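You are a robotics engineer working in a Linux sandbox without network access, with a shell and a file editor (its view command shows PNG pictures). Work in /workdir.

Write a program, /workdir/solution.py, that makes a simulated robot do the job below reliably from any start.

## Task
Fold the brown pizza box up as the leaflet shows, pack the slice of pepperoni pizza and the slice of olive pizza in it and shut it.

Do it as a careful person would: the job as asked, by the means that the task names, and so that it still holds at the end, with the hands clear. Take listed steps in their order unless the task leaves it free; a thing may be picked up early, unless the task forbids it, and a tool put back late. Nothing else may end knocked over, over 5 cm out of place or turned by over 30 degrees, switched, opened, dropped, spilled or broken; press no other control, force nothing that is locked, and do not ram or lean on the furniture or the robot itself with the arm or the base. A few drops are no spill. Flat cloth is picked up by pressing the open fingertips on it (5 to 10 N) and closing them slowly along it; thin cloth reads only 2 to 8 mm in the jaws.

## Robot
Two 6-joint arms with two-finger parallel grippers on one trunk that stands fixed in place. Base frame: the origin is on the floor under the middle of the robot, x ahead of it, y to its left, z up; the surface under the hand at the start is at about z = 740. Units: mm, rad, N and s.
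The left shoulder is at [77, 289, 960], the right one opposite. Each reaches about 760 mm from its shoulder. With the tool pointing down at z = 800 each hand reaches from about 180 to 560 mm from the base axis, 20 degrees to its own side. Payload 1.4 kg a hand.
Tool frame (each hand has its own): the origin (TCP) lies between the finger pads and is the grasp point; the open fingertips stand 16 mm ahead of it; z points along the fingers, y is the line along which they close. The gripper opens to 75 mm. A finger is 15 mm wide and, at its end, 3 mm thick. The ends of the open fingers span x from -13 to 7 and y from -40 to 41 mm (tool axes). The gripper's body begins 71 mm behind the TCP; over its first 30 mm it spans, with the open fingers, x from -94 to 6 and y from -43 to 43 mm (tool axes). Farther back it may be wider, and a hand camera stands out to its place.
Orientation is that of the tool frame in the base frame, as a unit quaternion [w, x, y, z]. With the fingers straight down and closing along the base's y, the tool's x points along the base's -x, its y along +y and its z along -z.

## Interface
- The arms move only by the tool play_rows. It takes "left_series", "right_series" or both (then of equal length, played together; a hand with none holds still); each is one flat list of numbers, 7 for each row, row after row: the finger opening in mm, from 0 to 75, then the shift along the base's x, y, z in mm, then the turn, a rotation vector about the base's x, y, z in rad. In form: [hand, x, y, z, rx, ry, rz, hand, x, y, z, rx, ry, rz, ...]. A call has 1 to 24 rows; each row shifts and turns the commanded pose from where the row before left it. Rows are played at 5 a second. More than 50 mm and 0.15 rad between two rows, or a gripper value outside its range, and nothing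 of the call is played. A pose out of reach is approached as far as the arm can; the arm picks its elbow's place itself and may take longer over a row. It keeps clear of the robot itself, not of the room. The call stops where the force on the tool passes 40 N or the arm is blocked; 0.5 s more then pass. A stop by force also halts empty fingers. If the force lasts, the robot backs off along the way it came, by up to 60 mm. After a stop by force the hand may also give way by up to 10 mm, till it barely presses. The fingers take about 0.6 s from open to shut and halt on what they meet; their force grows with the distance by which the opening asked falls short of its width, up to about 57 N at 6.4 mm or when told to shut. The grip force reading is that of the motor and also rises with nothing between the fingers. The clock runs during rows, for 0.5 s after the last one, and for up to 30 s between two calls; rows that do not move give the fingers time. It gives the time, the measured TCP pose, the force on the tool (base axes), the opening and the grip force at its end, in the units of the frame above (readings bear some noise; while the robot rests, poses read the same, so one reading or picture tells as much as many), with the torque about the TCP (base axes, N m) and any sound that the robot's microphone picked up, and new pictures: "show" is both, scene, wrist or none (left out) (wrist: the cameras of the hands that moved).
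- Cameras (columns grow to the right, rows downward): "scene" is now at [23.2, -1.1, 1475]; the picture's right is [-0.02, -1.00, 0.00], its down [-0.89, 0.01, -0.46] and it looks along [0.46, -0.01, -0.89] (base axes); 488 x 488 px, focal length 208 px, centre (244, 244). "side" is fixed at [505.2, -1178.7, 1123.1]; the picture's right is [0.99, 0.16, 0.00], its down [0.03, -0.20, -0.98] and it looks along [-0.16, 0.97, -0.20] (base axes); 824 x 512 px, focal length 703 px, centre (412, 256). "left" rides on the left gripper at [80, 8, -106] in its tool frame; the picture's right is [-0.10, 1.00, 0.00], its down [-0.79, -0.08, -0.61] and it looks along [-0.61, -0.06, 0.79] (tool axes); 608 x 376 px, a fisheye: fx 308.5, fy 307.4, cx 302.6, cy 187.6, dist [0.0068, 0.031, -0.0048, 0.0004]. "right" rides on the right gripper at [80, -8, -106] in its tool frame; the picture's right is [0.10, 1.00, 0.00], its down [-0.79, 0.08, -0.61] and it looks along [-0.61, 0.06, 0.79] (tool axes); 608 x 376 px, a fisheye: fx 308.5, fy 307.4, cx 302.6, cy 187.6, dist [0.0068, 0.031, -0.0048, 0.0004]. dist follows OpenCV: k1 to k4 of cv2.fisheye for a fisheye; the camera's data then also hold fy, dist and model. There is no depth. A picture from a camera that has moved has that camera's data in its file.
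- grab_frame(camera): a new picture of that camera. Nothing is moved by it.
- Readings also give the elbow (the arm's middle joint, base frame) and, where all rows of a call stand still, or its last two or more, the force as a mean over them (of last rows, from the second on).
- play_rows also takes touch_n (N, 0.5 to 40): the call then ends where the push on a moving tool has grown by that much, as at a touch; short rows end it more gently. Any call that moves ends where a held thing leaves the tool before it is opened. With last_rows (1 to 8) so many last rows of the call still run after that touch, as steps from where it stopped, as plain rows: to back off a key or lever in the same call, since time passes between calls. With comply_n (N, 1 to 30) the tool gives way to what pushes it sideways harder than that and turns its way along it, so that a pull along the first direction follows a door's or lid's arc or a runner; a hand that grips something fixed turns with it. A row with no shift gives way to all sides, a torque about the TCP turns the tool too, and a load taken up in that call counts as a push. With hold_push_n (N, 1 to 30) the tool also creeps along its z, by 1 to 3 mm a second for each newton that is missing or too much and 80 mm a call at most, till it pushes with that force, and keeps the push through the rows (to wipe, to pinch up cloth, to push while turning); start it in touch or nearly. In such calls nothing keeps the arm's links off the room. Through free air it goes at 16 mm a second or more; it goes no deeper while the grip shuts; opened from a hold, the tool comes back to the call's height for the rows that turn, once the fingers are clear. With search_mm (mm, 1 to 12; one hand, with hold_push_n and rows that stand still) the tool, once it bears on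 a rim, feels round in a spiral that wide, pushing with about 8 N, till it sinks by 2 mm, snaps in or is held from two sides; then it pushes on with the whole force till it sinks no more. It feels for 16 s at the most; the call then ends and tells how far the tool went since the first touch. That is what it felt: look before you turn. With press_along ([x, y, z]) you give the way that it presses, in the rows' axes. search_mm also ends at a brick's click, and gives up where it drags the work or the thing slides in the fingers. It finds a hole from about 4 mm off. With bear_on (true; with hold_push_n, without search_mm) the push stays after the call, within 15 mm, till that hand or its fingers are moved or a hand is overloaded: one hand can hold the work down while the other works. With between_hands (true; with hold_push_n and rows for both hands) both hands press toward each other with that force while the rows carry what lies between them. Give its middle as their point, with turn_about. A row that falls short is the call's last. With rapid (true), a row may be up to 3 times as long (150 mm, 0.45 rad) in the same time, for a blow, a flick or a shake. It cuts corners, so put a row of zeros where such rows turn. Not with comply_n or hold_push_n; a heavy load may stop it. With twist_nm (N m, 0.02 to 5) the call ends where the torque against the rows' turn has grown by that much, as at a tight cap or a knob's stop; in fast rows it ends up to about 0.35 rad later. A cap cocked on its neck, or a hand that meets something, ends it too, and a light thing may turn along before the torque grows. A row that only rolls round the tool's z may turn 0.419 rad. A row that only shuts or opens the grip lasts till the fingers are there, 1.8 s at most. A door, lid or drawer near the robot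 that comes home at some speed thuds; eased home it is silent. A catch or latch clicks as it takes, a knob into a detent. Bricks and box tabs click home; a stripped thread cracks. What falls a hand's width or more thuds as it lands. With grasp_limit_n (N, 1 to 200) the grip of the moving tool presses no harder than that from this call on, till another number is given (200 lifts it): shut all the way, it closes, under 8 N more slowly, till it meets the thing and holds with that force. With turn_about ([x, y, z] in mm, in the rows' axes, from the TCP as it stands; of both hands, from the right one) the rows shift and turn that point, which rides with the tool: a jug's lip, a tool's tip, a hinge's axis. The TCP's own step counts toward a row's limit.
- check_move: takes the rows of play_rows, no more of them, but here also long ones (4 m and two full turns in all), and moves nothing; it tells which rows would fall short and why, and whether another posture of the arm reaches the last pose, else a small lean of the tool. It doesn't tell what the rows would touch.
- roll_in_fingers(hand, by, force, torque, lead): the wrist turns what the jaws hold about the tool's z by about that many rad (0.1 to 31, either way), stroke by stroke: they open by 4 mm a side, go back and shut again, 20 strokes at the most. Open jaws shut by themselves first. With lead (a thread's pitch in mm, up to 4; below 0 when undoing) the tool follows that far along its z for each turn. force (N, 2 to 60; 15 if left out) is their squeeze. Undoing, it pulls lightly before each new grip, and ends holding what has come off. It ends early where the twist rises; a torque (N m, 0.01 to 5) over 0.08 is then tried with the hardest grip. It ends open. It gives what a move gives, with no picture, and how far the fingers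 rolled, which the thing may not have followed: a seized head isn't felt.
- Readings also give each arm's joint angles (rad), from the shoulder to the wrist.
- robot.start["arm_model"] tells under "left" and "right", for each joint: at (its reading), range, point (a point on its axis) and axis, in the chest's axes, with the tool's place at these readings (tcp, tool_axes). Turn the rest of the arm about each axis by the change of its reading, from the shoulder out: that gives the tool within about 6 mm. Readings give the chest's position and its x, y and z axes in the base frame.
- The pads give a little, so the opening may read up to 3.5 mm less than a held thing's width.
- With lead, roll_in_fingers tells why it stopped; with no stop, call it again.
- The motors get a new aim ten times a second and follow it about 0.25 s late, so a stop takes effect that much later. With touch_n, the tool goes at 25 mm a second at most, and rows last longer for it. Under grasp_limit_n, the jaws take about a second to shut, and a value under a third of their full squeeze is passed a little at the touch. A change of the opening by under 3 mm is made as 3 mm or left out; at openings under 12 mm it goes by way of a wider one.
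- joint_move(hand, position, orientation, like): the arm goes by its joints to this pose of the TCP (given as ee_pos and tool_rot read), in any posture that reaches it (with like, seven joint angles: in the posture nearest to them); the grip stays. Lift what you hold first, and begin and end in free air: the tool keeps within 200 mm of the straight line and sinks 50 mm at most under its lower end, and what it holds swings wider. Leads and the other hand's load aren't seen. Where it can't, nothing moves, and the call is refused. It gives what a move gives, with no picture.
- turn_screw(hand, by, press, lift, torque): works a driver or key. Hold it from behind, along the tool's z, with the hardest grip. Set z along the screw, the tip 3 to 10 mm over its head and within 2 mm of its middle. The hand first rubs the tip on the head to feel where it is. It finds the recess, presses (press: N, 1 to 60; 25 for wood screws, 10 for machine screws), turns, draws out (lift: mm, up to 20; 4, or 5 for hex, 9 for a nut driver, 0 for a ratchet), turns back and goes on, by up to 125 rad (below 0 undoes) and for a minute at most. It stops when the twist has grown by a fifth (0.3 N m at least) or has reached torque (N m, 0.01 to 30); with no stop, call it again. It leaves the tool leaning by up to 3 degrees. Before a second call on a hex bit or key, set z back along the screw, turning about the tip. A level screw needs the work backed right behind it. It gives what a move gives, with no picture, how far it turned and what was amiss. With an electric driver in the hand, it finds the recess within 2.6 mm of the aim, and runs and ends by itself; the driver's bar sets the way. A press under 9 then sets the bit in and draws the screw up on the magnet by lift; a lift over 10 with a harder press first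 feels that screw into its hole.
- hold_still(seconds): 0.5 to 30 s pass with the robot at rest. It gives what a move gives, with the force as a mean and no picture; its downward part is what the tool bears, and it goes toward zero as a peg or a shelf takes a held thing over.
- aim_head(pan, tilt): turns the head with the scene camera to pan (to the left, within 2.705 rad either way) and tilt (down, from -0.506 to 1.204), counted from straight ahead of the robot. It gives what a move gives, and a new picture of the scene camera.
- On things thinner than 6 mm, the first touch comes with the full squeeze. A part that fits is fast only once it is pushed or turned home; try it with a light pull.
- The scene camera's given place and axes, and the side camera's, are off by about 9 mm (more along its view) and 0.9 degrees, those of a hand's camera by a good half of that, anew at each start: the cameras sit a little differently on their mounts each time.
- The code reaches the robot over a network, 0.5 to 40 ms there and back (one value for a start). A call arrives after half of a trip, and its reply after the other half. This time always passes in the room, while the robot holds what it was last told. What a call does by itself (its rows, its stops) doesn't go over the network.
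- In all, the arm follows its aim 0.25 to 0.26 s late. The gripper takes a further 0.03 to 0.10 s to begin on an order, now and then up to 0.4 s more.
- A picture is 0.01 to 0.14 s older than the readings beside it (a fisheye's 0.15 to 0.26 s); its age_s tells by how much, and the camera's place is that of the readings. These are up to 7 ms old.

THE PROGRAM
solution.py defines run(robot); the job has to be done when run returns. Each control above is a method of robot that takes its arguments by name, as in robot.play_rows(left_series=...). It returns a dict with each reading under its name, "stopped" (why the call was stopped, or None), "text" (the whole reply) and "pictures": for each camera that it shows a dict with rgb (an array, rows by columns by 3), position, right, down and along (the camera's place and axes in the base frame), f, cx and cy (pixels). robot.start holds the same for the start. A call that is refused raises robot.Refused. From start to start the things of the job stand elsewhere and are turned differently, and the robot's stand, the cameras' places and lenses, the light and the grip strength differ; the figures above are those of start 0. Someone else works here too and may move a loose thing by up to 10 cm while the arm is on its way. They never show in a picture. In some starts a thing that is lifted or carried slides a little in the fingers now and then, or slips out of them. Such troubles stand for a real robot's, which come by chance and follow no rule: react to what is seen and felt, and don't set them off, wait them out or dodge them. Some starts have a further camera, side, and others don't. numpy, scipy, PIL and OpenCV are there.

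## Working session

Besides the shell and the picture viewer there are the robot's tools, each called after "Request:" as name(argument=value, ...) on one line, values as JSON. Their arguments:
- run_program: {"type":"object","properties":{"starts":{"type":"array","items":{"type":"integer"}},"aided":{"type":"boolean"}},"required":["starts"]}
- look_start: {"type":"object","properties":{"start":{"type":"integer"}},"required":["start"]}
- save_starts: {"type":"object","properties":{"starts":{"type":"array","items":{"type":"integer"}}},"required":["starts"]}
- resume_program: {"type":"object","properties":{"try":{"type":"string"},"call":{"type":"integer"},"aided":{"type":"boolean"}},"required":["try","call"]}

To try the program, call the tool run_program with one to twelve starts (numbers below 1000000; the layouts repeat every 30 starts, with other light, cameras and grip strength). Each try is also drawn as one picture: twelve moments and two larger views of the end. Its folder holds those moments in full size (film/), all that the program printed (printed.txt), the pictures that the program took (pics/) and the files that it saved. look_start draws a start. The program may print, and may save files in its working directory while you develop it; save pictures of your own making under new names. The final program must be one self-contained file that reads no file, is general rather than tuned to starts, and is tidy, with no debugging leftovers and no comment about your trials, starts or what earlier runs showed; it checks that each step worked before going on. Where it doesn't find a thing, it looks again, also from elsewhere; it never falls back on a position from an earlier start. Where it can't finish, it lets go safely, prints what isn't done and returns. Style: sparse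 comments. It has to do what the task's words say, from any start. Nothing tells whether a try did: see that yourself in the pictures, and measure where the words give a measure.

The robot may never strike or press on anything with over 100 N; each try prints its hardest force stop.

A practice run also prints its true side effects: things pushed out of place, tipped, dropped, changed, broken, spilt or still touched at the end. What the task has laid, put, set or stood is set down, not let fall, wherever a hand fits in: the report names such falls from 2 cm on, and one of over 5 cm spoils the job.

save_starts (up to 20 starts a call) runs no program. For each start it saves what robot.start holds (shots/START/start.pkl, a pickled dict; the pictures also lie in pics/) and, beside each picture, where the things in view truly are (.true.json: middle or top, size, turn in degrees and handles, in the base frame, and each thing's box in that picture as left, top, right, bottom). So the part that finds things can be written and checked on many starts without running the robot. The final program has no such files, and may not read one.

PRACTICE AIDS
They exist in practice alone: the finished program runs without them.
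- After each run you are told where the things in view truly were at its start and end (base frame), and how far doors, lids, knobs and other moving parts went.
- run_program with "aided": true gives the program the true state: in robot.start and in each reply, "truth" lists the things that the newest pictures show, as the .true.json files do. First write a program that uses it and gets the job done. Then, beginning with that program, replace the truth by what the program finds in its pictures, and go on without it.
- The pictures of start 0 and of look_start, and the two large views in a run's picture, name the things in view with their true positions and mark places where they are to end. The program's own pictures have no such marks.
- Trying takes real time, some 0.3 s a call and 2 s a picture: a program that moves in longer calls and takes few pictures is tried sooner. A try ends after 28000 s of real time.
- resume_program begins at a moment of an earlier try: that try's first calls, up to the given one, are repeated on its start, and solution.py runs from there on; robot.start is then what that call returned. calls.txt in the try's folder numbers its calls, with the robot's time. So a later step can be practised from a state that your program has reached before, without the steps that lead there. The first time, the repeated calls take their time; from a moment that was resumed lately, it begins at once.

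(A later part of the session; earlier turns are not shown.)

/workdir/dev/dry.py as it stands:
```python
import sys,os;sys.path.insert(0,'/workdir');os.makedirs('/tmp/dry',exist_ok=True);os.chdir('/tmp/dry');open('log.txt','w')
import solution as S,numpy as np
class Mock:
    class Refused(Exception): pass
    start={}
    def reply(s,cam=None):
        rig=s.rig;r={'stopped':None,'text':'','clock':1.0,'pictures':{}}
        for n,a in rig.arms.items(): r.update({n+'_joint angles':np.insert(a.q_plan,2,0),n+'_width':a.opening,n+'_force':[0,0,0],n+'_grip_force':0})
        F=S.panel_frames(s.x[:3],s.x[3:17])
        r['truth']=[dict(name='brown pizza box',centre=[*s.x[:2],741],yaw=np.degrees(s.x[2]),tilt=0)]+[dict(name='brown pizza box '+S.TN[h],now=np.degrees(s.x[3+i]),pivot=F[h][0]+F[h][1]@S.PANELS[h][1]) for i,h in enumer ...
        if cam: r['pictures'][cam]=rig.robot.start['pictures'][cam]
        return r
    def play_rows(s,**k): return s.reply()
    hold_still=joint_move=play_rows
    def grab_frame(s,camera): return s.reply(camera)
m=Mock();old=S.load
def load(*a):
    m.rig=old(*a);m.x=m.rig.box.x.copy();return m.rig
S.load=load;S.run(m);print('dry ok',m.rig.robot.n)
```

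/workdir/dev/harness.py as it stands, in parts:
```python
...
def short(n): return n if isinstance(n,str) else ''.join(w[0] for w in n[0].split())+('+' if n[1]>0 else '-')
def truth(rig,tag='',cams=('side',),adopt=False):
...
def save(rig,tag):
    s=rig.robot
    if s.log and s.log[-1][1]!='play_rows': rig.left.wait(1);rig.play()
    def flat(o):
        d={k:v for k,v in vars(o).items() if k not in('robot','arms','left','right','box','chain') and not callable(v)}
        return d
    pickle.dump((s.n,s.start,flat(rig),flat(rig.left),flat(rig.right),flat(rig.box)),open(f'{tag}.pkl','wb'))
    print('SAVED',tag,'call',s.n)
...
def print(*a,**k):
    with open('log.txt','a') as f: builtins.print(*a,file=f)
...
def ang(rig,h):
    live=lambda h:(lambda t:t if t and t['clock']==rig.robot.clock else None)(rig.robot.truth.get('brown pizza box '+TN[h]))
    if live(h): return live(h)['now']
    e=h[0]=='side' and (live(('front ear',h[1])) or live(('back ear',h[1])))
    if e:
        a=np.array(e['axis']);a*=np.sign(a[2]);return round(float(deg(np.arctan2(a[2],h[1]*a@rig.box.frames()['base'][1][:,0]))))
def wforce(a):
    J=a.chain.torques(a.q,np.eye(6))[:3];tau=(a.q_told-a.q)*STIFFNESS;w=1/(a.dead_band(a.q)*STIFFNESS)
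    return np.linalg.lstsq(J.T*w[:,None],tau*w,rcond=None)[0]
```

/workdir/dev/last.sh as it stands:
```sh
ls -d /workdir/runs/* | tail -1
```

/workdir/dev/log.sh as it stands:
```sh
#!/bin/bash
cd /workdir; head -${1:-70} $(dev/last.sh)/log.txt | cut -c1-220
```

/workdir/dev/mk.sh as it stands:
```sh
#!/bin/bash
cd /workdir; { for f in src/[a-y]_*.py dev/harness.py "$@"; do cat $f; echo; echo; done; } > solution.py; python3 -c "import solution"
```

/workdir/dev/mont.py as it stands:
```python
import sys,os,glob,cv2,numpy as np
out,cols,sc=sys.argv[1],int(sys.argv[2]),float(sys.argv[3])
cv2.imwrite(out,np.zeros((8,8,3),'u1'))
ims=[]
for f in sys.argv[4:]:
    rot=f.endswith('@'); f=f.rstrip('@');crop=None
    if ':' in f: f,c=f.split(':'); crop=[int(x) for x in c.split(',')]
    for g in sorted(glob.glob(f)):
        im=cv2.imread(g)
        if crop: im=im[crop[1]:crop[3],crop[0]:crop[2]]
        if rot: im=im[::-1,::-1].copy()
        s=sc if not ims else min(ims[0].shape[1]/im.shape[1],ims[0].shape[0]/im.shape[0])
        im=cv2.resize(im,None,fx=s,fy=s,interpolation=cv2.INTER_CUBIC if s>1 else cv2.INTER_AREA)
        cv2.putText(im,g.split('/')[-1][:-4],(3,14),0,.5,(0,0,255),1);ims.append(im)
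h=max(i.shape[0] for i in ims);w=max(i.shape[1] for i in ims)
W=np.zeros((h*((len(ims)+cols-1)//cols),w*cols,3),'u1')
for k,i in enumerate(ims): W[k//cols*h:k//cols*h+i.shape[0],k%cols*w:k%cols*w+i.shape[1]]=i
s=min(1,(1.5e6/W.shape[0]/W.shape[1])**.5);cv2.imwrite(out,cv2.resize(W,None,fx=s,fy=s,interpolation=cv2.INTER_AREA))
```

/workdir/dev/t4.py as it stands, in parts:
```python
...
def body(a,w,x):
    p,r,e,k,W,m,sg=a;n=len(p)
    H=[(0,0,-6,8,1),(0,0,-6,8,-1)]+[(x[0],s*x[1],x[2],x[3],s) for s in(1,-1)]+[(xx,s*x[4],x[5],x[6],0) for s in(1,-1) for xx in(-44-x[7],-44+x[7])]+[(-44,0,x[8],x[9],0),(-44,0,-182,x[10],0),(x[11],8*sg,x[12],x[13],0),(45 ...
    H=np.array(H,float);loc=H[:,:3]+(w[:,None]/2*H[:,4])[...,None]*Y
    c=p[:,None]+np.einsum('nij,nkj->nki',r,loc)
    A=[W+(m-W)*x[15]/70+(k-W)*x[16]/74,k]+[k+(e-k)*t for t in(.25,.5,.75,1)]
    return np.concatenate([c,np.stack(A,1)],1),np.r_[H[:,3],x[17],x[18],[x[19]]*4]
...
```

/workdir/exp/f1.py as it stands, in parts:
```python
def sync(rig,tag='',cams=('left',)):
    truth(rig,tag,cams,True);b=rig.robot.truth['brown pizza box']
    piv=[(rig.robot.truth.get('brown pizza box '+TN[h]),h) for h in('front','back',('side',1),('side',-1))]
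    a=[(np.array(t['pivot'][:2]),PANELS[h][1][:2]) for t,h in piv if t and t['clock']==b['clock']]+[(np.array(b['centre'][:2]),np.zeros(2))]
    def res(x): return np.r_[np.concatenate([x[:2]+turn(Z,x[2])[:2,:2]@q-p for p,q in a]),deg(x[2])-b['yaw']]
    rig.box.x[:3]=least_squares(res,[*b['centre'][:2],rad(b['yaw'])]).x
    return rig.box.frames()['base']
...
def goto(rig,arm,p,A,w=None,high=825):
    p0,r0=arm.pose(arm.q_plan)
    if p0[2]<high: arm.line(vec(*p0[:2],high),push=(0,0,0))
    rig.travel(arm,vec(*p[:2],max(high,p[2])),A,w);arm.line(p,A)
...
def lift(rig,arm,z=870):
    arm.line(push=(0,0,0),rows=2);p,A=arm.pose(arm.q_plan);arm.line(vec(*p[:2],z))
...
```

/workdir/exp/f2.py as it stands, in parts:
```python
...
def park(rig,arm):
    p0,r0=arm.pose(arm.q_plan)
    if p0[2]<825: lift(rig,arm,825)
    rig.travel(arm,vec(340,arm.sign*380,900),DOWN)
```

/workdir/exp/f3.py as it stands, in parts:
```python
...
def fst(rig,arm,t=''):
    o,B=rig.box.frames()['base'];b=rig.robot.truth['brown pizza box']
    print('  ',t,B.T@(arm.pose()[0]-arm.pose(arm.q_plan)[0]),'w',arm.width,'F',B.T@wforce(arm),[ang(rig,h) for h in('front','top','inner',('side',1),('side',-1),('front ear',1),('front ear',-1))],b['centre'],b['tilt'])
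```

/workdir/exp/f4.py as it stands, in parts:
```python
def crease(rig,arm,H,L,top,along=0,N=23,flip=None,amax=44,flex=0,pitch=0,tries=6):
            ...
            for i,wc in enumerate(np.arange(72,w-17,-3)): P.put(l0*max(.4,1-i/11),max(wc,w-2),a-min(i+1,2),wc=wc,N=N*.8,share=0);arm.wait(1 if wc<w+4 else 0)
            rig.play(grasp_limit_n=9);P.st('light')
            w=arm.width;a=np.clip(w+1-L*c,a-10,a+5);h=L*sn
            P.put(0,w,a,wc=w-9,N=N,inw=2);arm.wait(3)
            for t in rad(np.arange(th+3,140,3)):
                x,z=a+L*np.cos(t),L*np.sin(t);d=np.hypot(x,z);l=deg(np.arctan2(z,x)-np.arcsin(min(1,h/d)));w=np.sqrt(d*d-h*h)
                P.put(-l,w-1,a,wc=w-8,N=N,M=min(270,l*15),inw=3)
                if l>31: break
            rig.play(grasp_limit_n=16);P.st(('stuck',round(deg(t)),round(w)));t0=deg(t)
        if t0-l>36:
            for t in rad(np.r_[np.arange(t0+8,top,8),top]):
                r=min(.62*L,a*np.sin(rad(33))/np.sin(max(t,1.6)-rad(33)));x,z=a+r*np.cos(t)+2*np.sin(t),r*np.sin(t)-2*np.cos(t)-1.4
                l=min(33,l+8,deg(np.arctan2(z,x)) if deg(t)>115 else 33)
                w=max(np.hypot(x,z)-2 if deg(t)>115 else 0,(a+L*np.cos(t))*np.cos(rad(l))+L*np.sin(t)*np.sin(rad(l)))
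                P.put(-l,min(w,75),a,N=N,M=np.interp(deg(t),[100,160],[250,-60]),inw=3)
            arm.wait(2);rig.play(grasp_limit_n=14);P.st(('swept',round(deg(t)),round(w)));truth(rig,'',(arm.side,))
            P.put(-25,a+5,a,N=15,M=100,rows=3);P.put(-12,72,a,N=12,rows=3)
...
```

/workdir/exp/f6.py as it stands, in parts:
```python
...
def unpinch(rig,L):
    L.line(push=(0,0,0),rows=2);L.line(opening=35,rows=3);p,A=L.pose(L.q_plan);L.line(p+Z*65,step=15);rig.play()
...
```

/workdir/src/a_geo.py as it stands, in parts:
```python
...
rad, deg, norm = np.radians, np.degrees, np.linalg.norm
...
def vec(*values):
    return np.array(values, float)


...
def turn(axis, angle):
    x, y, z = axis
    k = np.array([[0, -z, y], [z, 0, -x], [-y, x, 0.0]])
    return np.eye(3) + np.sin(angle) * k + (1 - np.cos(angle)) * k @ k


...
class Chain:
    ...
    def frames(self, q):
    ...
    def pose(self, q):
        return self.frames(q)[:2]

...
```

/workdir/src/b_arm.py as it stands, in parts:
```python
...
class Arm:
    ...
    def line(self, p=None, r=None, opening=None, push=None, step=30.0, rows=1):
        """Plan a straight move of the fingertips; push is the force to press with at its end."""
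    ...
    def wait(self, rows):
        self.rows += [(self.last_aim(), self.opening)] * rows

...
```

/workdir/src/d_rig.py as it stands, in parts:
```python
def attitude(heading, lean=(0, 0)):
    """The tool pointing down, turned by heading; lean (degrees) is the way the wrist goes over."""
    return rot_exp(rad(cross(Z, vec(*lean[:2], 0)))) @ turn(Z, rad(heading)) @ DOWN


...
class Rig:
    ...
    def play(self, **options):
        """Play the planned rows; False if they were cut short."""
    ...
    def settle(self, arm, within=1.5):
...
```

Request:
resume_program(try="048_start22", call=334, aided=true)

```text
start 22: the program ran to its end; ended at 529 s after 13 calls; force stops 0; side effects: none; picture: runs/051_start22/film.png
truly, at the start (base frame, mm): brown pizza box middle [331.0, 124.0, 741.0], turned 3.0 degrees; slice of pepperoni pizza middle [505.0, -343.0, 761.0], turned -105.0 degrees; brown pizza box inside top [330.0, 125.0, 743.0], turned 3.0 degrees; slice of olive pizza middle [513.0, -236.0, 761.0], turned 77.0 degrees; brown pizza box front wall middle [336.0, 8.0, 741.0], turned to -0.0 degrees (shut 90.0, open 0.0); brown pizza box left side middle [220.0, 119.0, 741.0], turned to 0.0 degrees (shut 90.0, open 0.0); brown pizza box wall top middle [337.0, -19.0, 741.0], turned to -0.0 degrees (shut 90.0, open 0.0); brown pizza box left front ear middle [225.0, 1.0, 741.0], turned to -0.0 degrees (shut 90.0, open 0.0); brown pizza box right side middle [441.0, 129.0, 741.0], turned to 0.0 degrees (shut 90.0, open 0.0); wooden serving board middle [509.0, -290.0, 746.0], turned -5.0 degrees; brown pizza box inner wall middle [338.0, -46.0, 741.0], turned to 0.0 degrees (shut 90.0, open 0.0); brown pizza box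 back wall middle [325.0, 239.0, 741.0], turned to -0.0 degrees (shut 90.0, open 0.0); brown pizza box right front ear middle [446.0, 11.0, 741.0], turned to -0.0 degrees (shut 90.0, open 0.0); brown pizza box left back ear middle [215.0, 234.0, 741.0], turned to 0.0 degrees (shut 90.0, open 0.0); brown pizza box right back ear middle [436.0, 244.0, 741.0], turned to 0.0 degrees (shut 90.0, open 0.0); brown pizza box lid middle [320.0, 350.0, 741.0], turned to 0.0 degrees (shut 90.0, open 0.0)
truly, at the end (base frame, mm): brown pizza box middle [373.0, 131.0, 741.0], turned 0.0 degrees; slice of pepperoni pizza middle [505.0, -343.0, 761.0], turned -105.0 degrees; brown pizza box inside top [373.0, 133.0, 743.0], turned 0.0 degrees; slice of olive pizza middle [513.0, -236.0, 761.0], turned 77.0 degrees; brown pizza box wall top middle [373.0, 42.0, 790.0], turned to 76.0 degrees (shut 90.0, open 0.0); brown pizza box right back ear middle [433.0, 221.0, 766.0], turned to 86.7 degrees (shut 90.0, open 0.0); brown pizza box right side middle [460.0, 131.0, 766.0], turned to 89.8 degrees (shut 90.0, open 0.0); brown pizza box inner wall middle [373.0, 46.0, 767.0], turned to 102.9 degrees (shut 90.0, open 0.0); brown pizza box front wall middle [373.0, 39.0, 766.0], turned to 89.6 degrees (shut 90.0, open 0.0); brown pizza box left front ear middle [315.0, 42.0, 766.0], turned to 89.6 degrees (shut 90.0, open 0.0); brown pizza box right front ear middle [431.0, 43.0, 766.0], turned to 89.6 degrees (shut 90.0, open 0.0); brown pizza box back wall middle [373.0, 247.0, 741.0], turned to -0.0 degrees (shut 90.0, open 0.0); brown pizza box left side middle [286.0, 131.0, 766.0], turned to 88.5 degrees (shut 90.0, open 0.0); brown pizza box left back ear middle [313.0, 220.0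, 766.0], turned to 89.0 degrees (shut 90.0, open 0.0); brown pizza box right lid wing middle [473.0, 361.0, 742.0], turned to 0.1 degrees (shut 90.0, open 0.0); brown pizza box lid middle [373.0, 357.0, 741.0], turned to 0.0 degrees (shut 90.0, open 0.0)
truly, parts that move: brown pizza box front wall turns from 90 (shut) to 0 (open) degrees: -0 at the start, -0 to 90.5 on the way, 89.6 at the end; brown pizza box left side turns from 90 (shut) to 0 (open) degrees: 0 at the start, 0 to 90.1 on the way, 88.5 at the end; brown pizza box wall top turns from 90 (shut) to 0 (open) degrees: -0 at the start, -0 to 98.3 on the way, 76 at the end; brown pizza box left front ear turns from 90 (shut) to 0 (open) degrees: -0 at the start, -0 to 91.7 on the way, 89.6 at the end; brown pizza box right side turns from 90 (shut) to 0 (open) degrees: 0 at the start, 0 to 90 on the way, 89.8 at the end; brown pizza box inner wall turns from 90 (shut) to 0 (open) degrees: 0 at the start, 0 to 109.4 on the way, 102.9 at the end; brown pizza box back wall turns from 90 (shut) to 0 (open) degrees: -0 at the start, -0 to -0 on the way, -0 at the end; brown pizza box right front ear turns from 90 (shut) to 0 (open) degrees: -0 at the start, -0 to 90.4 on the way, 89.6 at the end
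```

```bash
cd /workdir && dev/log.sh
```

```text
T 335 511s : box [376.0, 132.0, 741.0] 0.0 t0 front=90 top=71 inner=109 flap? s+=90 fe+=90 be+=87 s-=88 fe-=90 be-=89 w-?
   (20, 21.9) [-1.6 -5.2  8.2] w 9.1 F [ 0.4  0.8 -4.4] [89.9, 70.7, 109.4, 89.9, 88.4, 89.6, 89.6] [376.0, 132.0, 741.0] 0
   (12, 11.7) [-1.6 -5.3  8.2] w 9.4 F [ 0.4  0.9 -4.5] [89.9, 70.8, 109.3, 89.9, 88.4, 89.6, 89.6] [376.0, 132.0, 741.0] 0
   (8, 11.2) [-1.6 -5.3  8.2] w 9.4 F [ 0.4  0.9 -4.5] [89.9, 70.9, 109.2, 89.9, 88.4, 89.6, 89.6] [376.0, 131.0, 741.0] 0
   (5, 6.0) [-1.9 -5.6  7.9] w 9.6 F [ 0.4  0.9 -4.4] [89.9, 72.2, 107.9, 89.9, 88.4, 89.6, 89.6] [376.0, 131.0, 741.0] 0
   (3, 6.6) [-1.5 -5.2  8. ] w 9.6 F [ 0.3  0.8 -4.3] [89.9, 72.7, 107.4, 89.9, 88.4, 89.6, 89.6] [376.0, 131.0, 741.0] 0
   (1, 5.5) [-0.8 -5.8  8. ] w 9.6 F [ 0.3  0.9 -4.4] [89.8, 73.8, 106.4, 89.9, 88.5, 89.6, 89.6] [376.0, 131.0, 741.0] 0
   open [ 0.5 -2.9  7.8] w 35.5 F [-0.1  0.2  2. ] [89.6, 75.3, 103.6, 89.9, 88.5, 89.6, 89.6] [376.0, 131.0, 741.0] 0
T 346 528s : box [373.0, 131.0, 741.0] 0.0 t0 front=90 top=76 inner=103 flap? s+=90 fe+=90 be+=87 s-=88 fe-=90 be-=89 w-?
SAVED latched call 347
```

```bash
cd /workdir && cat > exp/e33.py <<'E'
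def run(robot):
    rig=load(robot,'051_start22/latched',Rig);L,R=rig.left,rig.right
    o,B=sync(rig,'',('right',));W=lambda *p:o+B@vec(*p)
    park(rig,L);rig.play()
    A=B@attitude(0)@turn(Y,-rad(15))
    goto(rig,R,W(-30,-86,70),A,0);rig.settle(R,1);R.line(W(-30,-86,54),step=5)
    for N in(2,6,10,14,18,22):
        R.line(W(-30,-86,53),push=(0,0,-N),rows=2);R.wait(1);rig.play();fst(rig,R,N)
    lift(rig,R,830);rig.play();truth(rig,'look',('right',));save(rig,'pressed')
E
dev/mk.sh exp/f[1-6].py exp/e33.py && python3 dev/dry.py 2>&1 | tail -3
```

```text
dry ok 359
```

Request:
resume_program(try="051_start22", call=347, aided=true)

```text
start 22: the program ran to its end; ended at 546 s after 15 calls; force stops 0; side effects: none; picture: runs/052_start22/film.png
truly, at the start (base frame, mm): brown pizza box middle [331.0, 124.0, 741.0], turned 3.0 degrees; slice of pepperoni pizza middle [505.0, -343.0, 761.0], turned -105.0 degrees; brown pizza box inside top [330.0, 125.0, 743.0], turned 3.0 degrees; slice of olive pizza middle [513.0, -236.0, 761.0], turned 77.0 degrees; brown pizza box front wall middle [336.0, 8.0, 741.0], turned to -0.0 degrees (shut 90.0, open 0.0); brown pizza box left side middle [220.0, 119.0, 741.0], turned to 0.0 degrees (shut 90.0, open 0.0); brown pizza box wall top middle [337.0, -19.0, 741.0], turned to -0.0 degrees (shut 90.0, open 0.0); brown pizza box left front ear middle [225.0, 1.0, 741.0], turned to -0.0 degrees (shut 90.0, open 0.0); brown pizza box right side middle [441.0, 129.0, 741.0], turned to 0.0 degrees (shut 90.0, open 0.0); wooden serving board middle [509.0, -290.0, 746.0], turned -5.0 degrees; brown pizza box inner wall middle [338.0, -46.0, 741.0], turned to 0.0 degrees (shut 90.0, open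 0.0); brown pizza box back wall middle [325.0, 239.0, 741.0], turned to -0.0 degrees (shut 90.0, open 0.0); brown pizza box right front ear middle [446.0, 11.0, 741.0], turned to -0.0 degrees (shut 90.0, open 0.0); brown pizza box left back ear middle [215.0, 234.0, 741.0], turned to 0.0 degrees (shut 90.0, open 0.0); brown pizza box right back ear middle [436.0, 244.0, 741.0], turned to 0.0 degrees (shut 90.0, open 0.0); brown pizza box lid middle [320.0, 350.0, 741.0], turned to 0.0 degrees (shut 90.0, open 0.0)
truly, at the end (base frame, mm): brown pizza box middle [373.0, 131.0, 742.0], turned 0.0 degrees; slice of pepperoni pizza middle [505.0, -343.0, 761.0], turned -105.0 degrees; brown pizza box inside top [373.0, 133.0, 743.0], turned 0.0 degrees; slice of olive pizza middle [513.0, -236.0, 761.0], turned 77.0 degrees; brown pizza box wall top middle [373.0, 42.0, 790.0], turned to 90.5 degrees (shut 90.0, open 0.0); brown pizza box left front ear middle [316.0, 42.0, 766.0], turned to 89.6 degrees (shut 90.0, open 0.0); brown pizza box inner wall middle [373.0, 46.0, 766.0], turned to 88.6 degrees (shut 90.0, open 0.0); brown pizza box front wall middle [373.0, 39.0, 766.0], turned to 89.4 degrees (shut 90.0, open 0.0); brown pizza box right front ear middle [431.0, 43.0, 766.0], turned to 89.6 degrees (shut 90.0, open 0.0); brown pizza box left side middle [286.0, 131.0, 766.0], turned to 89.2 degrees (shut 90.0, open 0.0); brown pizza box right side middle [460.0, 131.0, 766.0], turned to 89.5 degrees (shut 90.0, open 0.0); brown pizza box lid middle [373.0, 357.0, 741.0], turned to 0.0 degrees (shut 90.0, open 0.0); brown pizza box left lid wing middle [272.0, 360.0, 742.0], turned to 0.0 degrees (shut 90.0, open 0.0); brown pizza box left back ear middle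 [313.0, 220.0, 766.0], turned to 88.9 degrees (shut 90.0, open 0.0); brown pizza box lid flap middle [373.0, 463.0, 742.0], turned to 0.0 degrees (shut 90.0, open 0.0); brown pizza box right back ear middle [433.0, 221.0, 766.0], turned to 86.7 degrees (shut 90.0, open 0.0)
truly, parts that move: brown pizza box front wall turns from 90 (shut) to 0 (open) degrees: -0 at the start, -0 to 89.9 on the way, 89.4 at the end; brown pizza box left side turns from 90 (shut) to 0 (open) degrees: 0 at the start, 0 to 89.2 on the way, 89.2 at the end; brown pizza box wall top turns from 90 (shut) to 0 (open) degrees: -0 at the start, -0 to 90.5 on the way, 90.5 at the end; brown pizza box left front ear turns from 90 (shut) to 0 (open) degrees: -0 at the start, -0 to 89.6 on the way, 89.6 at the end; brown pizza box right side turns from 90 (shut) to 0 (open) degrees: 0 at the start, 0 to 89.9 on the way, 89.5 at the end; brown pizza box inner wall turns from 90 (shut) to 0 (open) degrees: 0 at the start, 0 to 109.4 on the way, 88.6 at the end; brown pizza box back wall turns from 90 (shut) to 0 (open) degrees: -0 at the start, -0 to -0 on the way, -0 at the end; brown pizza box right front ear turns from 90 (shut) to 0 (open) degrees: -0 at the start, -0 to 89.6 on the way, 89.6 at the end
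```

```bash
cd /workdir && dev/log.sh
```

```text
T 348 529s : box [373.0, 131.0, 741.0] 0.0 t0 front=90 top=76 inner=103 flap? s+=90 fe+=90 be+=87 s-=88 fe-=90 be-=89 w-?
   2 [-0.3 -1.5  2.2] w 0.0 F [ 0.5  0.7 -6.3] [89.6, 76.7, 102.2, 89.8, 88.6, 89.6, 89.6] [373.0, 131.0, 742.0] 0
  [355] heard click, click
  [355] SOUND heard: click, click
   6 [-0.7 -0.9  0.7] w 0.0 F [ 0.4  0.5 -9.5] [89.5, 80.9, 98.1, 89.5, 88.8, 89.6, 89.6] [373.0, 131.0, 741.0] 0
   10 [-0.5 -1.7  0.2] w 0.0 F [  0.3   0.5 -13.1] [89.5, 81.2, 97.8, 89.5, 88.8, 89.6, 89.6] [373.0, 131.0, 741.0] 0
   14 [-0.7 -2.3 -1.1] w 0.0 F [  0.2   0.4 -16.5] [89.5, 84.3, 94.8, 89.5, 88.9, 89.6, 89.6] [373.0, 131.0, 741.0] 0
   18 [-0.4 -2.7 -1.5] w 0.0 F [  0.1   0.3 -20.4] [89.6, 86.9, 92.3, 89.5, 89.0, 89.6, 89.6] [373.0, 131.0, 741.0] 0
   22 [-2.9 -3.7 -4. ] w 0.0 F [  0.1   0.  -23.1] [89.7, 90.3, 88.8, 89.5, 89.2, 89.6, 89.6] [373.0, 131.0, 741.0] 0
T 361 546s look: box [373.0, 131.0, 742.0] 0.0 t0 front=89 top=90 inner=89 back? s+=90 fe+=90 be+=87 w+? s-=89 fe-=90 be-=89
SAVED pressed call 362
```

```bash
cd /workdir
cat > exp/e34.py <<'E'
def run(robot):
    rig=load(robot,'052_start22/pressed',Rig);L,R=rig.left,rig.right
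    park(rig,R);rig.play()
    for H,Lw,top in((('wing',1),40,115),(('wing',-1),40,115),('flap',40.7,150)):
        print(H);crease(rig,L,H,Lw,top);save(rig,short(H))
    sync(rig)
E
dev/mk.sh exp/f[1-6].py exp/e34.py && python3 dev/dry.py 2>&1 | tail -3
```

```text
dry ok 454
```

Request:
resume_program(try="052_start22", call=362, aided=true)

```text
start 22: the program crashed; ended at 654 s after 44 calls; force stops 0; side effects: none; picture: runs/053_start22/film.png
truly, at the start (base frame, mm): brown pizza box middle [331.0, 124.0, 741.0], turned 3.0 degrees; slice of pepperoni pizza middle [505.0, -343.0, 761.0], turned -105.0 degrees; brown pizza box inside top [330.0, 125.0, 743.0], turned 3.0 degrees; slice of olive pizza middle [513.0, -236.0, 761.0], turned 77.0 degrees; brown pizza box front wall middle [336.0, 8.0, 741.0], turned to -0.0 degrees (shut 90.0, open 0.0); brown pizza box left side middle [220.0, 119.0, 741.0], turned to 0.0 degrees (shut 90.0, open 0.0); brown pizza box wall top middle [337.0, -19.0, 741.0], turned to -0.0 degrees (shut 90.0, open 0.0); brown pizza box left front ear middle [225.0, 1.0, 741.0], turned to -0.0 degrees (shut 90.0, open 0.0); brown pizza box right side middle [441.0, 129.0, 741.0], turned to 0.0 degrees (shut 90.0, open 0.0); wooden serving board middle [509.0, -290.0, 746.0], turned -5.0 degrees; brown pizza box inner wall middle [338.0, -46.0, 741.0], turned to 0.0 degrees (shut 90.0, open 0.0); brown pizza box back wall middle [325.0, 239.0, 741.0], turned to -0.0 degrees (shut 90.0, open 0.0); brown pizza box right front ear middle [446.0, 11.0, 741.0], turned to -0.0 degrees (shut 90.0, open 0.0); brown pizza box left back ear middle [215.0, 234.0, 741.0], turned to 0.0 degrees (shut 90.0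, open 0.0); brown pizza box right back ear middle [436.0, 244.0, 741.0], turned to 0.0 degrees (shut 90.0, open 0.0); brown pizza box lid middle [320.0, 350.0, 741.0], turned to 0.0 degrees (shut 90.0, open 0.0)
truly, at the end (base frame, mm): brown pizza box middle [366.0, 127.0, 742.0], turned 4.0 degrees; slice of pepperoni pizza middle [505.0, -343.0, 761.0], turned -105.0 degrees; brown pizza box inside top [366.0, 129.0, 743.0], turned 4.0 degrees; slice of olive pizza middle [513.0, -236.0, 761.0], turned 77.0 degrees; brown pizza box left lid wing middle [249.0, 349.0, 742.0], turned to 0.1 degrees (shut 90.0, open 0.0); brown pizza box lid middle [350.0, 353.0, 741.0], turned to 0.0 degrees (shut 90.0, open 0.0); brown pizza box left back ear middle [300.0, 212.0, 766.0], turned to 88.8 degrees (shut 90.0, open 0.0); brown pizza box lid flap middle [342.0, 459.0, 742.0], turned to 0.1 degrees (shut 90.0, open 0.0); brown pizza box back wall middle [358.0, 243.0, 742.0], turned to -0.0 degrees (shut 90.0, open 0.0); brown pizza box right lid wing middle [437.0, 363.0, 759.0], turned to 71.0 degrees (shut 90.0, open 0.0); brown pizza box right back ear middle [419.0, 221.0, 766.0], turned to 86.7 degrees (shut 90.0, open 0.0); brown pizza box left side middle [279.0, 121.0, 766.0], turned to 89.2 degrees (shut 90.0, open 0.0); wooden serving board middle [509.0, -290.0, 746.0], turned -5.0 degrees; brown pizza box right side middle [452.0, 134.0, 766.0], turned to 89.5 degrees (shut 90.0, open 0.0); brown pizza box wall top middle [372.0, 39.0, 790.0], turned to 90.5 degrees (shut 90.0, open 0.0); brown pizza box front wall middle [373.0, 36.0, 766.0], turned to 89.4 degrees (shut 90.0, open 0.0)
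truly, parts that move: brown pizza box front wall turns from 90 (shut) to 0 (open) degrees: -0 at the start, -0 to 89.7 on the way, 89.4 at the end; brown pizza box left side turns from 90 (shut) to 0 (open) degrees: 0 at the start, 0 to 89.2 on the way, 89.2 at the end; brown pizza box wall top turns from 90 (shut) to 0 (open) degrees: -0 at the start, -0 to 90.5 on the way, 90.5 at the end; brown pizza box left front ear turns from 90 (shut) to 0 (open) degrees: -0 at the start, -0 to 89.6 on the way, 89.6 at the end; brown pizza box right side turns from 90 (shut) to 0 (open) degrees: 0 at the start, 0 to 89.8 on the way, 89.5 at the end; brown pizza box inner wall turns from 90 (shut) to 0 (open) degrees: 0 at the start, 0 to 102.9 on the way, 88.7 at the end; brown pizza box back wall turns from 90 (shut) to 0 (open) degrees: -0 at the start, -0.1 to -0 on the way, -0 at the end; brown pizza box right front ear turns from 90 (shut) to 0 (open) degrees: -0 at the start, -0 to 89.6 on the way, 89.6 at the end
Traceback (most recent call last):
  File "solution.py", line 1071, in run
    print(H);crease(rig,L,H,Lw,top);save(rig,short(H))
             ~~~~~~^^^^^^^^^^^^^^^^
  File "solution.py", line 993, in crease
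    rig.play(grasp_limit_n=9);P.st('light')
    ~~~~~~~~^^^^^^^^^^^^^^^^^
  File "solution.py", line 687, in play
    reply = self.robot.play_rows(**series, **options)
  File "solution.py", line 734, in g
    if s.strict and ('held thing' not in (r.get('stopped') or 'held thing') or any('out of reach' in k for k in r)): raise RuntimeError('abort')
                                                                                                                     ^^^^^^^^^^^^^^^^^^^^^^^^^^^
RuntimeError: abort
```

```bash
cd /workdir && dev/log.sh 90 | sed 's/ front.*be-[=?0-9]*//' | cut -c1-170
```

```text
('wing', 1)
T 364 550s stroke: box [373.0, 131.0, 742.0] 0.0 t0
   light pin [-20.1   3.1] out [38.2  1. ] lean 2.1 w 55.9 g 10.1 F [ -3.5 -17.9] ang 1.9 [373.0, 131.0, 742.0] 0.0 0
   ('stuck', 48, 55) pin [-26.8  -0.3] out [16.7 25.4] lean -30.6 w 48.0 g 0.1 F [ -1.9 -20.3] ang 8.8 [373.0, 131.0, 742.0] 0.0 0
T 369 567s stroke: box [373.0, 131.0, 742.0] 0.0 t0
   light pin [-31.5   3.5] out [38.4  2.2] lean 1.1 w 67.4 g 8.9 F [ -3.1 -17.6] ang 11.7 [373.0, 131.0, 742.0] 0.0 0
   ('stuck', 63, 59) pin [-32.4   0.5] out [14.5 27.5] lean -29.9 w 51.6 g 0.1 F [ -4.5 -17. ] ang 61.7 [373.0, 131.0, 742.0] 0.0 0
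T 377 604s stroke: box [372.0, 131.0, 742.0] 1.0 t0
   light pin [-35.3   3.7] out [34.5  2.5] lean 0.9 w 67.4 g 9.2 F [ -1.7 -17.3] ang 29.8 [372.0, 131.0, 742.0] 1.0 0
   ('stuck', 93, 47) pin [-31.6   0.1] out [ 4.2 21.3] lean -30.6 w 39.1 g 0.0 F [ -5.5 -14.5] ang 78.8 [370.0, 130.0, 742.0] 2.0 0
   ('swept', 115, 33) pin [-31.5   0.4] out [-1.3 19.8] lean -32.8 w 33.4 g 6.9 F [ -5.2 -18.5] ang 64.8 [366.0, 127.0, 742.0] 4.0 0
T 386 621s : box [366.0, 127.0, 742.0] 4.0 t0
T 388 624s stroke: box [365.0, 127.0, 742.0] 4.0 t0
   light pin [-40.6   3.8] out [16.3  1.1] lean 2.7 w 54.5 g 4.1 F [ -1.2 -15.9] ang 63.7 [366.0, 127.0, 742.0] 4.0 0
   ('stuck', 105, 35) pin [-50.2  -3. ] out [-24.3  10.2] lean -27.1 w 26.6 g 0.1 F [  6.3 -31.9] ang 136.4 [366.0, 127.0, 742.0] 4.0 0
   ('swept', 115, 29) pin [-51.1  -3.5] out [-23.3  12. ] lean -29.0 w 29.3 g 0.0 F [  6.7 -35.4] ang 128.8 [366.0, 127.0, 742.0] 4.0 0
T 397 641s : box [366.0, 127.0, 742.0] 4.0 t0
T 399 645s stroke: box [366.0, 127.0, 742.0] 4.0 t0
SAVED w+ call 400
('wing', -1)
T 401 646s stroke: box [366.0, 127.0, 742.0] 4.0 t0
  [406] left hand out of reach, approached as far as the arm can row 5 (row 5: the arm would meet the robot's body; short by 6.0 mm and 0.017 rad)
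```

```bash
cd /workdir && ls runs/053_start22/v; python3 dev/mont.py dev/m.png 2 1 'runs/053_start22/v/0377*' 'runs/053_start22/v/0386*' 'runs/053_start22/v/0388*' 'runs/053_start22/v/0397*'; sed -n 364,400p runs/053_start22/calls.txt | tr '\n' ';'
```

```text
0364_left_stroke.png
0369_left_stroke.png
0377_left_stroke.png
0386_left_.png
0388_left_stroke.png
0397_left_.png
0399_left_stroke.png
0401_left_stroke.png
364 549.7 s grab_frame;365 554.8 s play_rows;366 559.1 s play_rows;367 563.6 s play_rows;368 567.1 s play_rows;369 567.2 s grab_frame;370 568.9 s play_rows;371 569.9 s play_rows;372 570.9 s play_rows;373 571.8 s play_rows;374 595.4 s play_rows;375 600.3 s play_rows;376 603.6 s play_rows;377 603.6 s grab_frame;378 605.4 s play_rows;379 606.3 s play_rows;380 607.2 s play_rows;381 608.1 s play_rows;382 612.4 s play_rows;383 617.7 s play_rows;384 618.7 s play_rows;385 620.7 s play_rows;386 620.7 s grab_frame;387 624.3 s play_rows;388 624.3 s grab_frame;389 626.0 s play_rows;390 627.1 s play_rows;391 628.0 s play_rows;392 628.9 s play_rows;393 633.2 s play_rows;394 638.5 s play_rows;395 639.7 s play_rows;396 641.0 s play_rows;397 641.0 s grab_frame;398 644.7 s play_rows;399 644.7 s grab_frame;400 645.5 s play_rows;
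```

View /workdir/dev/m.png

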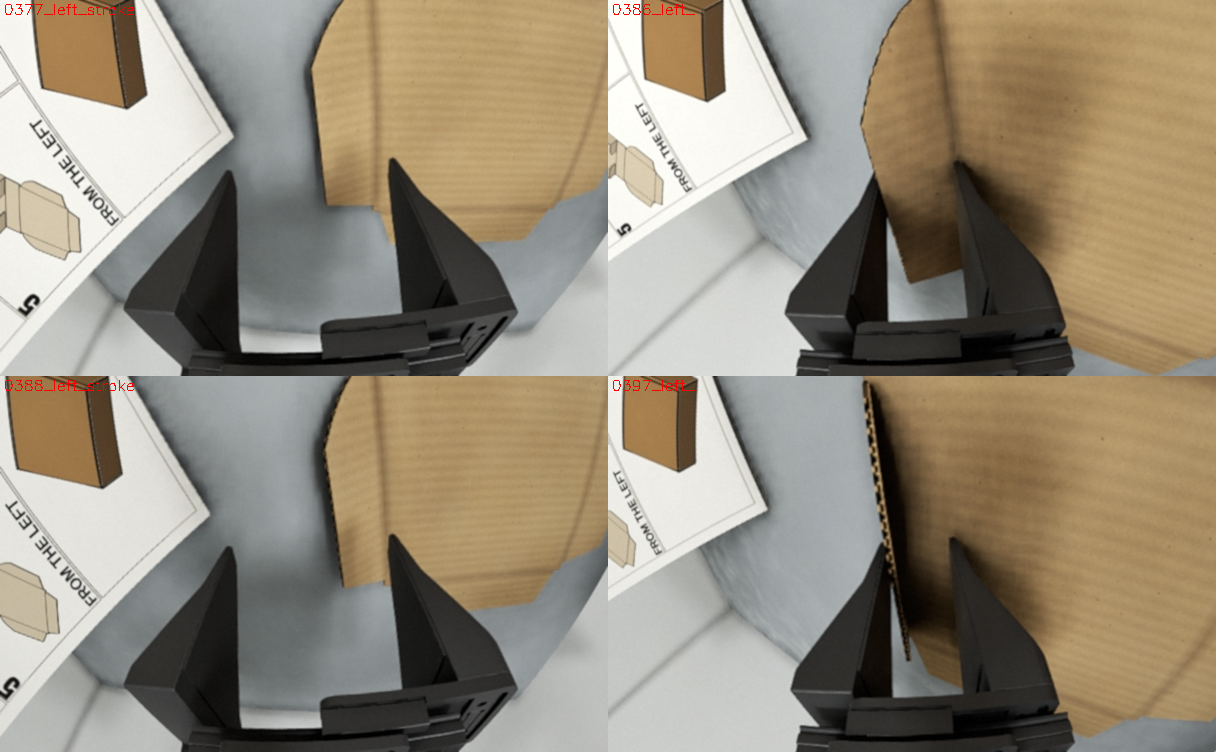

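```bash
cd /workdir
sed -i "s/rig.play(grasp_limit_n=16);P.st(('stuck'/rig.play(grasp_limit_n=16 if th<20 else 11);P.st(('stuck'/" exp/f4.py
cat > exp/f7.py <<'E'
def carry(rig,arm,place,at,h,lean=(0,0)):
    o,B=sync(rig,'',(arm.side,));A=attitude(h,lean);at=vec(*at,20)
    goto(rig,arm,o+B@at+Z*50,B@A,45,815);rig.settle(arm,2);arm.line(o+B@at,step=10);rig.settle(arm)
    arm.line(opening=0,rows=5);arm.wait(3);rig.play(grasp_limit_n=8);arm.wait(2);rig.play(grasp_limit_n=30)
    B1=turn(Z,rad(place[2]));arm.line(vec(*place[:2],o[2]+2)+B1@at,B1@A,step=10);rig.settle(arm);unpinch(rig,arm);sync(rig,'carried',(arm.side,))
E
cat > exp/e34.py <<'E'
def run(robot):
    rig=load(robot,'053_start22/w+',Rig);L,R=rig.left,rig.right
    carry(rig,L,(395,80,0),(86.5,30),-90)
    for H,Lw,top in((('wing',-1),38,110),('flap',39,150)):
        print(H);crease(rig,L,H,Lw,top);save(rig,short(H))
    sync(rig)
E
dev/mk.sh exp/f[1-7].py exp/e34.py && python3 dev/dry.py 2>&1 | tail -3
```

```text
dry ok 471
```

Request:
resume_program(try="053_start22", call=400, aided=true)

```text
start 22: the program ran to its end; ended at 784 s after 69 calls; force stops 0; side effects: none; picture: runs/054_start22/film.png
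truly, at the start (base frame, mm): brown pizza box middle [331.0, 124.0, 741.0], turned 3.0 degrees; slice of pepperoni pizza middle [505.0, -343.0, 761.0], turned -105.0 degrees; brown pizza box inside top [330.0, 125.0, 743.0], turned 3.0 degrees; slice of olive pizza middle [513.0, -236.0, 761.0], turned 77.0 degrees; brown pizza box front wall middle [336.0, 8.0, 741.0], turned to -0.0 degrees (shut 90.0, open 0.0); brown pizza box left side middle [220.0, 119.0, 741.0], turned to 0.0 degrees (shut 90.0, open 0.0); brown pizza box wall top middle [337.0, -19.0, 741.0], turned to -0.0 degrees (shut 90.0, open 0.0); brown pizza box left front ear middle [225.0, 1.0, 741.0], turned to -0.0 degrees (shut 90.0, open 0.0); brown pizza box right side middle [441.0, 129.0, 741.0], turned to 0.0 degrees (shut 90.0, open 0.0); wooden serving board middle [509.0, -290.0, 746.0], turned -5.0 degrees; brown pizza box inner wall middle [338.0, -46.0, 741.0], turned to 0.0 degrees (shut 90.0, open 0.0); brown pizza box back wall middle [325.0, 239.0, 741.0], turned to -0.0 degrees (shut 90.0, open 0.0); brown pizza box right front ear middle [446.0, 11.0, 741.0], turned to -0.0 degrees (shut 90.0, open 0.0); brown pizza box left back ear middle [215.0, 234.0, 741.0], turned to 0.0 degrees (shut 90.0, open 0.0); brown pizza box right back ear middle [436.0, 244.0, 741.0], turned to 0.0 degrees (shut 90.0, open 0.0); brown pizza box lid middle [320.0, 350.0, 741.0], turned to 0.0 degrees (shut 90.0, open 0.0)
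truly, at the end (base frame, mm): brown pizza box middle [397.0, 75.0, 742.0], turned -2.0 degrees; slice of pepperoni pizza middle [505.0, -343.0, 761.0], turned -105.0 degrees; brown pizza box inside top [398.0, 77.0, 743.0], turned -2.0 degrees; slice of olive pizza middle [513.0, -236.0, 761.0], turned 77.0 degrees; brown pizza box lid flap middle [406.0, 392.0, 761.0], turned to 77.5 degrees (shut 90.0, open 0.0); brown pizza box lid middle [403.0, 302.0, 741.0], turned to 0.0 degrees (shut 90.0, open 0.0); brown pizza box left lid wing middle [322.0, 307.0, 760.0], turned to 91.5 degrees (shut 90.0, open 0.0); brown pizza box right lid wing middle [492.0, 302.0, 759.0], turned to 70.7 degrees (shut 90.0, open 0.0); brown pizza box back wall middle [401.0, 191.0, 741.0], turned to -0.0 degrees (shut 90.0, open 0.0); brown pizza box right back ear middle [460.0, 164.0, 766.0], turned to 86.6 degrees (shut 90.0, open 0.0); brown pizza box left back ear middle [340.0, 166.0, 766.0], turned to 88.7 degrees (shut 90.0, open 0.0); wooden serving board middle [509.0, -290.0, 746.0], turned -5.0 degrees; brown pizza box right side middle [484.0, 73.0, 766.0], turned to 89.5 degrees (shut 90.0, open 0.0); brown pizza box left side middle [311.0, 78.0, 766.0], turned to 89.2 degrees (shut 90.0, open 0.0); pizza box leaflet middle [706.0, 201.0, 873.0], turned -72.0 degrees; brown pizza box wall top middle [395.0, -13.0, 790.0], turned to 90.5 degrees (shut 90.0, open 0.0)
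truly, parts that move: brown pizza box front wall turns from 90 (shut) to 0 (open) degrees: -0 at the start, -0 to 89.4 on the way, 89.4 at the end; brown pizza box left side turns from 90 (shut) to 0 (open) degrees: 0 at the start, 0 to 89.2 on the way, 89.2 at the end; brown pizza box wall top turns from 90 (shut) to 0 (open) degrees: -0 at the start, -0 to 90.5 on the way, 90.5 at the end; brown pizza box left front ear turns from 90 (shut) to 0 (open) degrees: -0 at the start, -0 to 89.6 on the way, 89.6 at the end; brown pizza box right side turns from 90 (shut) to 0 (open) degrees: 0 at the start, 0 to 89.5 on the way, 89.5 at the end; brown pizza box inner wall turns from 90 (shut) to 0 (open) degrees: 0 at the start, 0 to 88.7 on the way, 88.7 at the end; brown pizza box back wall turns from 90 (shut) to 0 (open) degrees: -0 at the start, -0.6 to -0 on the way, -0 at the end; brown pizza box right front ear turns from 90 (shut) to 0 (open) degrees: -0 at the start, -0 to 89.6 on the way, 89.6 at the end
```

```bash
cd /workdir && dev/log.sh 90 | sed 's/ front.*be-[=?0-9]*//' | cut -c1-170
```

```text
T 401 646s : box [366.0, 127.0, 742.0] 4.0 t0
T 415 669s carried: box [395.0, 78.0, 742.0] 0.0 t0 w-?
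('wing', -1)
T 416 669s stroke: box [395.0, 78.0, 742.0] 0.0 t0 w-?
   light pin [-15.    3.4] out [43.4  2.3] lean 1.1 w 55.9 g 12.6 F [ -7.  -24.9] ang 0.9 [394.0, 78.0, 742.0] 1.0 0
   ('stuck', 51, 55) pin [-15.    2.1] out [26.9 30.3] lean -33.8 w 48.0 g 4.6 F [ -4.7 -23.4] ang 48.9 [394.0, 78.0, 742.0] 1.0 0
T 425 693s stroke: box [394.0, 78.0, 742.0] 0.0 t0 w-=20
   light pin [-29.1   3.4] out [39.9  2.8] lean 0.4 w 66.5 g 12.0 F [ -4.4 -21.3] ang 21.4 [394.0, 78.0, 742.0] 0.0 0
   ('stuck', 83, 51) pin [-25.   2.] out [14.1 26.9] lean -32.6 w 43.9 g 1.4 F [ -3.5 -23. ] ang 75.3 [395.0, 78.0, 742.0] 0.0 0
   ('swept', 110, 35) pin [-18.3   1.4] out [13.5 24.8] lean -36.4 w 37.0 g 5.8 F [ -4.  -22.2] ang 65.1 [397.0, 77.0, 742.0] -1.0 0
T 433 709s : box [397.0, 77.0, 742.0] -1.0 t0 w-=65
T 435 712s stroke: box [398.0, 76.0, 742.0] -2.0 t0 w-=37
   light pin [-35.8   3.3] out [20.5  1.9] lean 1.5 w 53.8 g 3.3 F [ -2.  -20.2] ang 63.0 [398.0, 76.0, 742.0] -2.0 0
   ('stuck', 139, 9) pin [-39.    3.5] out [-25.9   7.8] lean -18.0 w 11.3 g 11.4 F [ -1.5 -22.3] ang 170.5 [398.0, 76.0, 742.0] -2.0 0
   ('swept', 110, 31) pin [-40.4   2.1] out [-10.3  16.2] lean -25.2 w 30.7 g 0.0 F [ -3.1 -26.1] ang 129.2 [398.0, 76.0, 742.0] -2.0 0
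T 442 730s : box [398.0, 76.0, 742.0] -2.0 t0 w-=129
T 444 733s stroke: box [398.0, 76.0, 742.0] -2.0 t0 w-=92
SAVED w- call 445
flap
T 446 734s stroke: box [398.0, 76.0, 742.0] -2.0 t0 w-=92
   light pin [-19.2   3.7] out [41.8  1.6] lean 2.0 w 58.6 g 11.0 F [ -2.8 -16.7] ang 0.6 [398.0, 78.0, 742.0] -2.0 0
   ('stuck', 48, 55) pin [-14.5   3.1] out [28.  30.4] lean -32.7 w 48.0 g 3.4 F [ -3.4 -24.1] ang 48.4 [398.0, 78.0, 742.0] -2.0 0
T 451 752s stroke: box [398.0, 77.0, 742.0] -2.0 t0 w-=92
   light pin [-33.7   3.8] out [38.4  1.8] lean 1.6 w 69.6 g 6.7 F [ -1.7 -16.5] ang 20.2 [398.0, 77.0, 742.0] -2.0 0
   ('stuck', 82, 53) pin [-28.2   3.2] out [13.9 29.4] lean -31.9 w 47.0 g 0.1 F [ -4.5 -23.1] ang 81.2 [398.0, 77.0, 742.0] -2.0 0
   ('swept', 150, 18) pin [-26.6   2.9] out [-8.4 15. ] lean -33.5 w 19.4 g 0.1 F [ -6.  -23.4] ang 123.1 [398.0, 77.0, 742.0] -2.0 0
T 457 767s : box [398.0, 77.0, 742.0] -2.0 t0 w-=92
T 459 770s stroke: box [397.0, 75.0, 742.0] -2.0 t0 w-=92
   ('swept', 150, 25) pin [-47.8   3.4] out [-24.2  15.8] lean -27.6 w 24.2 g 0.0 F [ -1.  -20.8] ang 150.5 [397.0, 75.0, 742.0] -2.0 0
T 465 780s : box [397.0, 75.0, 742.0] -2.0 t0 w-=92
T 467 783s stroke: box [397.0, 75.0, 742.0] -2.0 t0 w-=92
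SAVED flap call 468
T 469 784s : box [397.0, 75.0, 742.0] -2.0 t0 w-=92
```

```bash
cd /workdir
cat >> exp/f7.py <<'E'
def lst(rig,arm,t=''):
    o,B=rig.box.frames()['base'];b=rig.robot.truth['brown pizza box']
    print('  ',t,B.T@(arm.pose()[0]-arm.pose(arm.q_plan)[0]),'F',B.T@wforce(arm),[ang(rig,h) for h in('back','lid','flap',('wing',1),('wing',-1),('side',1),('side',-1))],b['centre'],b['yaw'],b['tilt'])
def lidat(b,l,rho):
    d=lambda a:vec(0,np.cos(rad(a)),np.sin(rad(a)))
    return vec(0,91.5,0)+48.2*d(b)+rho*d(b+l)-1.4*d(b+l+90),d(b+l+90)
E
cat > exp/e35.py <<'E'
def run(robot):
    rig=load(robot,'054_start22/flap',Rig);L,R=rig.left,rig.right
    crease(rig,L,'flap',39,182,tries=1,amax=48);o,B=sync(rig);W=lambda *p:o+B@vec(*p);save(rig,'flat')
    A=B@attitude(0)@turn(Y,-rad(10))
    goto(rig,R,W(-20,-88,75),A,45,815);rig.settle(R,2);R.line(W(-20,-88,25),step=10);rig.settle(R)
    R.line(opening=0,rows=5);R.wait(3);rig.play(grasp_limit_n=8);R.wait(2);rig.play(grasp_limit_n=40)
    T=turn(X,rad(9));R.line(W(0,-91.5,0)+B@T@vec(-20,3.5,25),B@T@B.T@A,push=(0,0,-5),rows=5);rig.play();truth(rig,'tilt',('left','right'));print(rig.robot.truth['brown pizza box lid flap']['pivot'])
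    AL=lambda l:B@attitude(0,(0,l))
    goto(rig,L,W(0,335,30),AL(35),0);L.line(W(0,325,8),step=8);rig.settle(L);L.line(W(0,302,8),step=6);L.wait(1);rig.play();lst(rig,L,'under')
    R.line(W(-20,-88,25),A,push=(0,0,-15),rows=5);L.line(W(0,300,35),rows=5);rig.play();truth(rig,'',('side',));lst(rig,L)
    for b in range(15,91,5):
        p,n=lidat(b,6,173);a=max(b+6,62);p=p-14*vec(0,np.cos(rad(a)),np.sin(rad(a)))
        L.line(W(*p)+B[:,1]*2.5,AL(np.interp(b,[30,90],[35,20])),push=B@n*1.2)
        if b%15==0: L.wait(1);rig.play();lst(rig,L,b)
    for l in(10,20,30):
        p,n=lidat(90,l,155);L.line(W(*p)+B[:,1]*2.5,push=B@n*1.5,rows=2);L.wait(1);rig.play();lst(rig,L,l)
    truth(rig,'',('right','left','side'));save(rig,'back')
E
dev/mk.sh exp/f[1-7].py exp/e35.py && python3 dev/dry.py 2>&1 | tail -3; python3 -c "
import pickle;s=pickle.load(open('/workdir/shots/22/start.pkl','rb'));print(list(s['pictures']),s['pictures']['scene']['position'])"
```

```text
dry ok 500
['scene', 'right', 'left', 'side'] [ 142.2 -251.3 1782.2]
```

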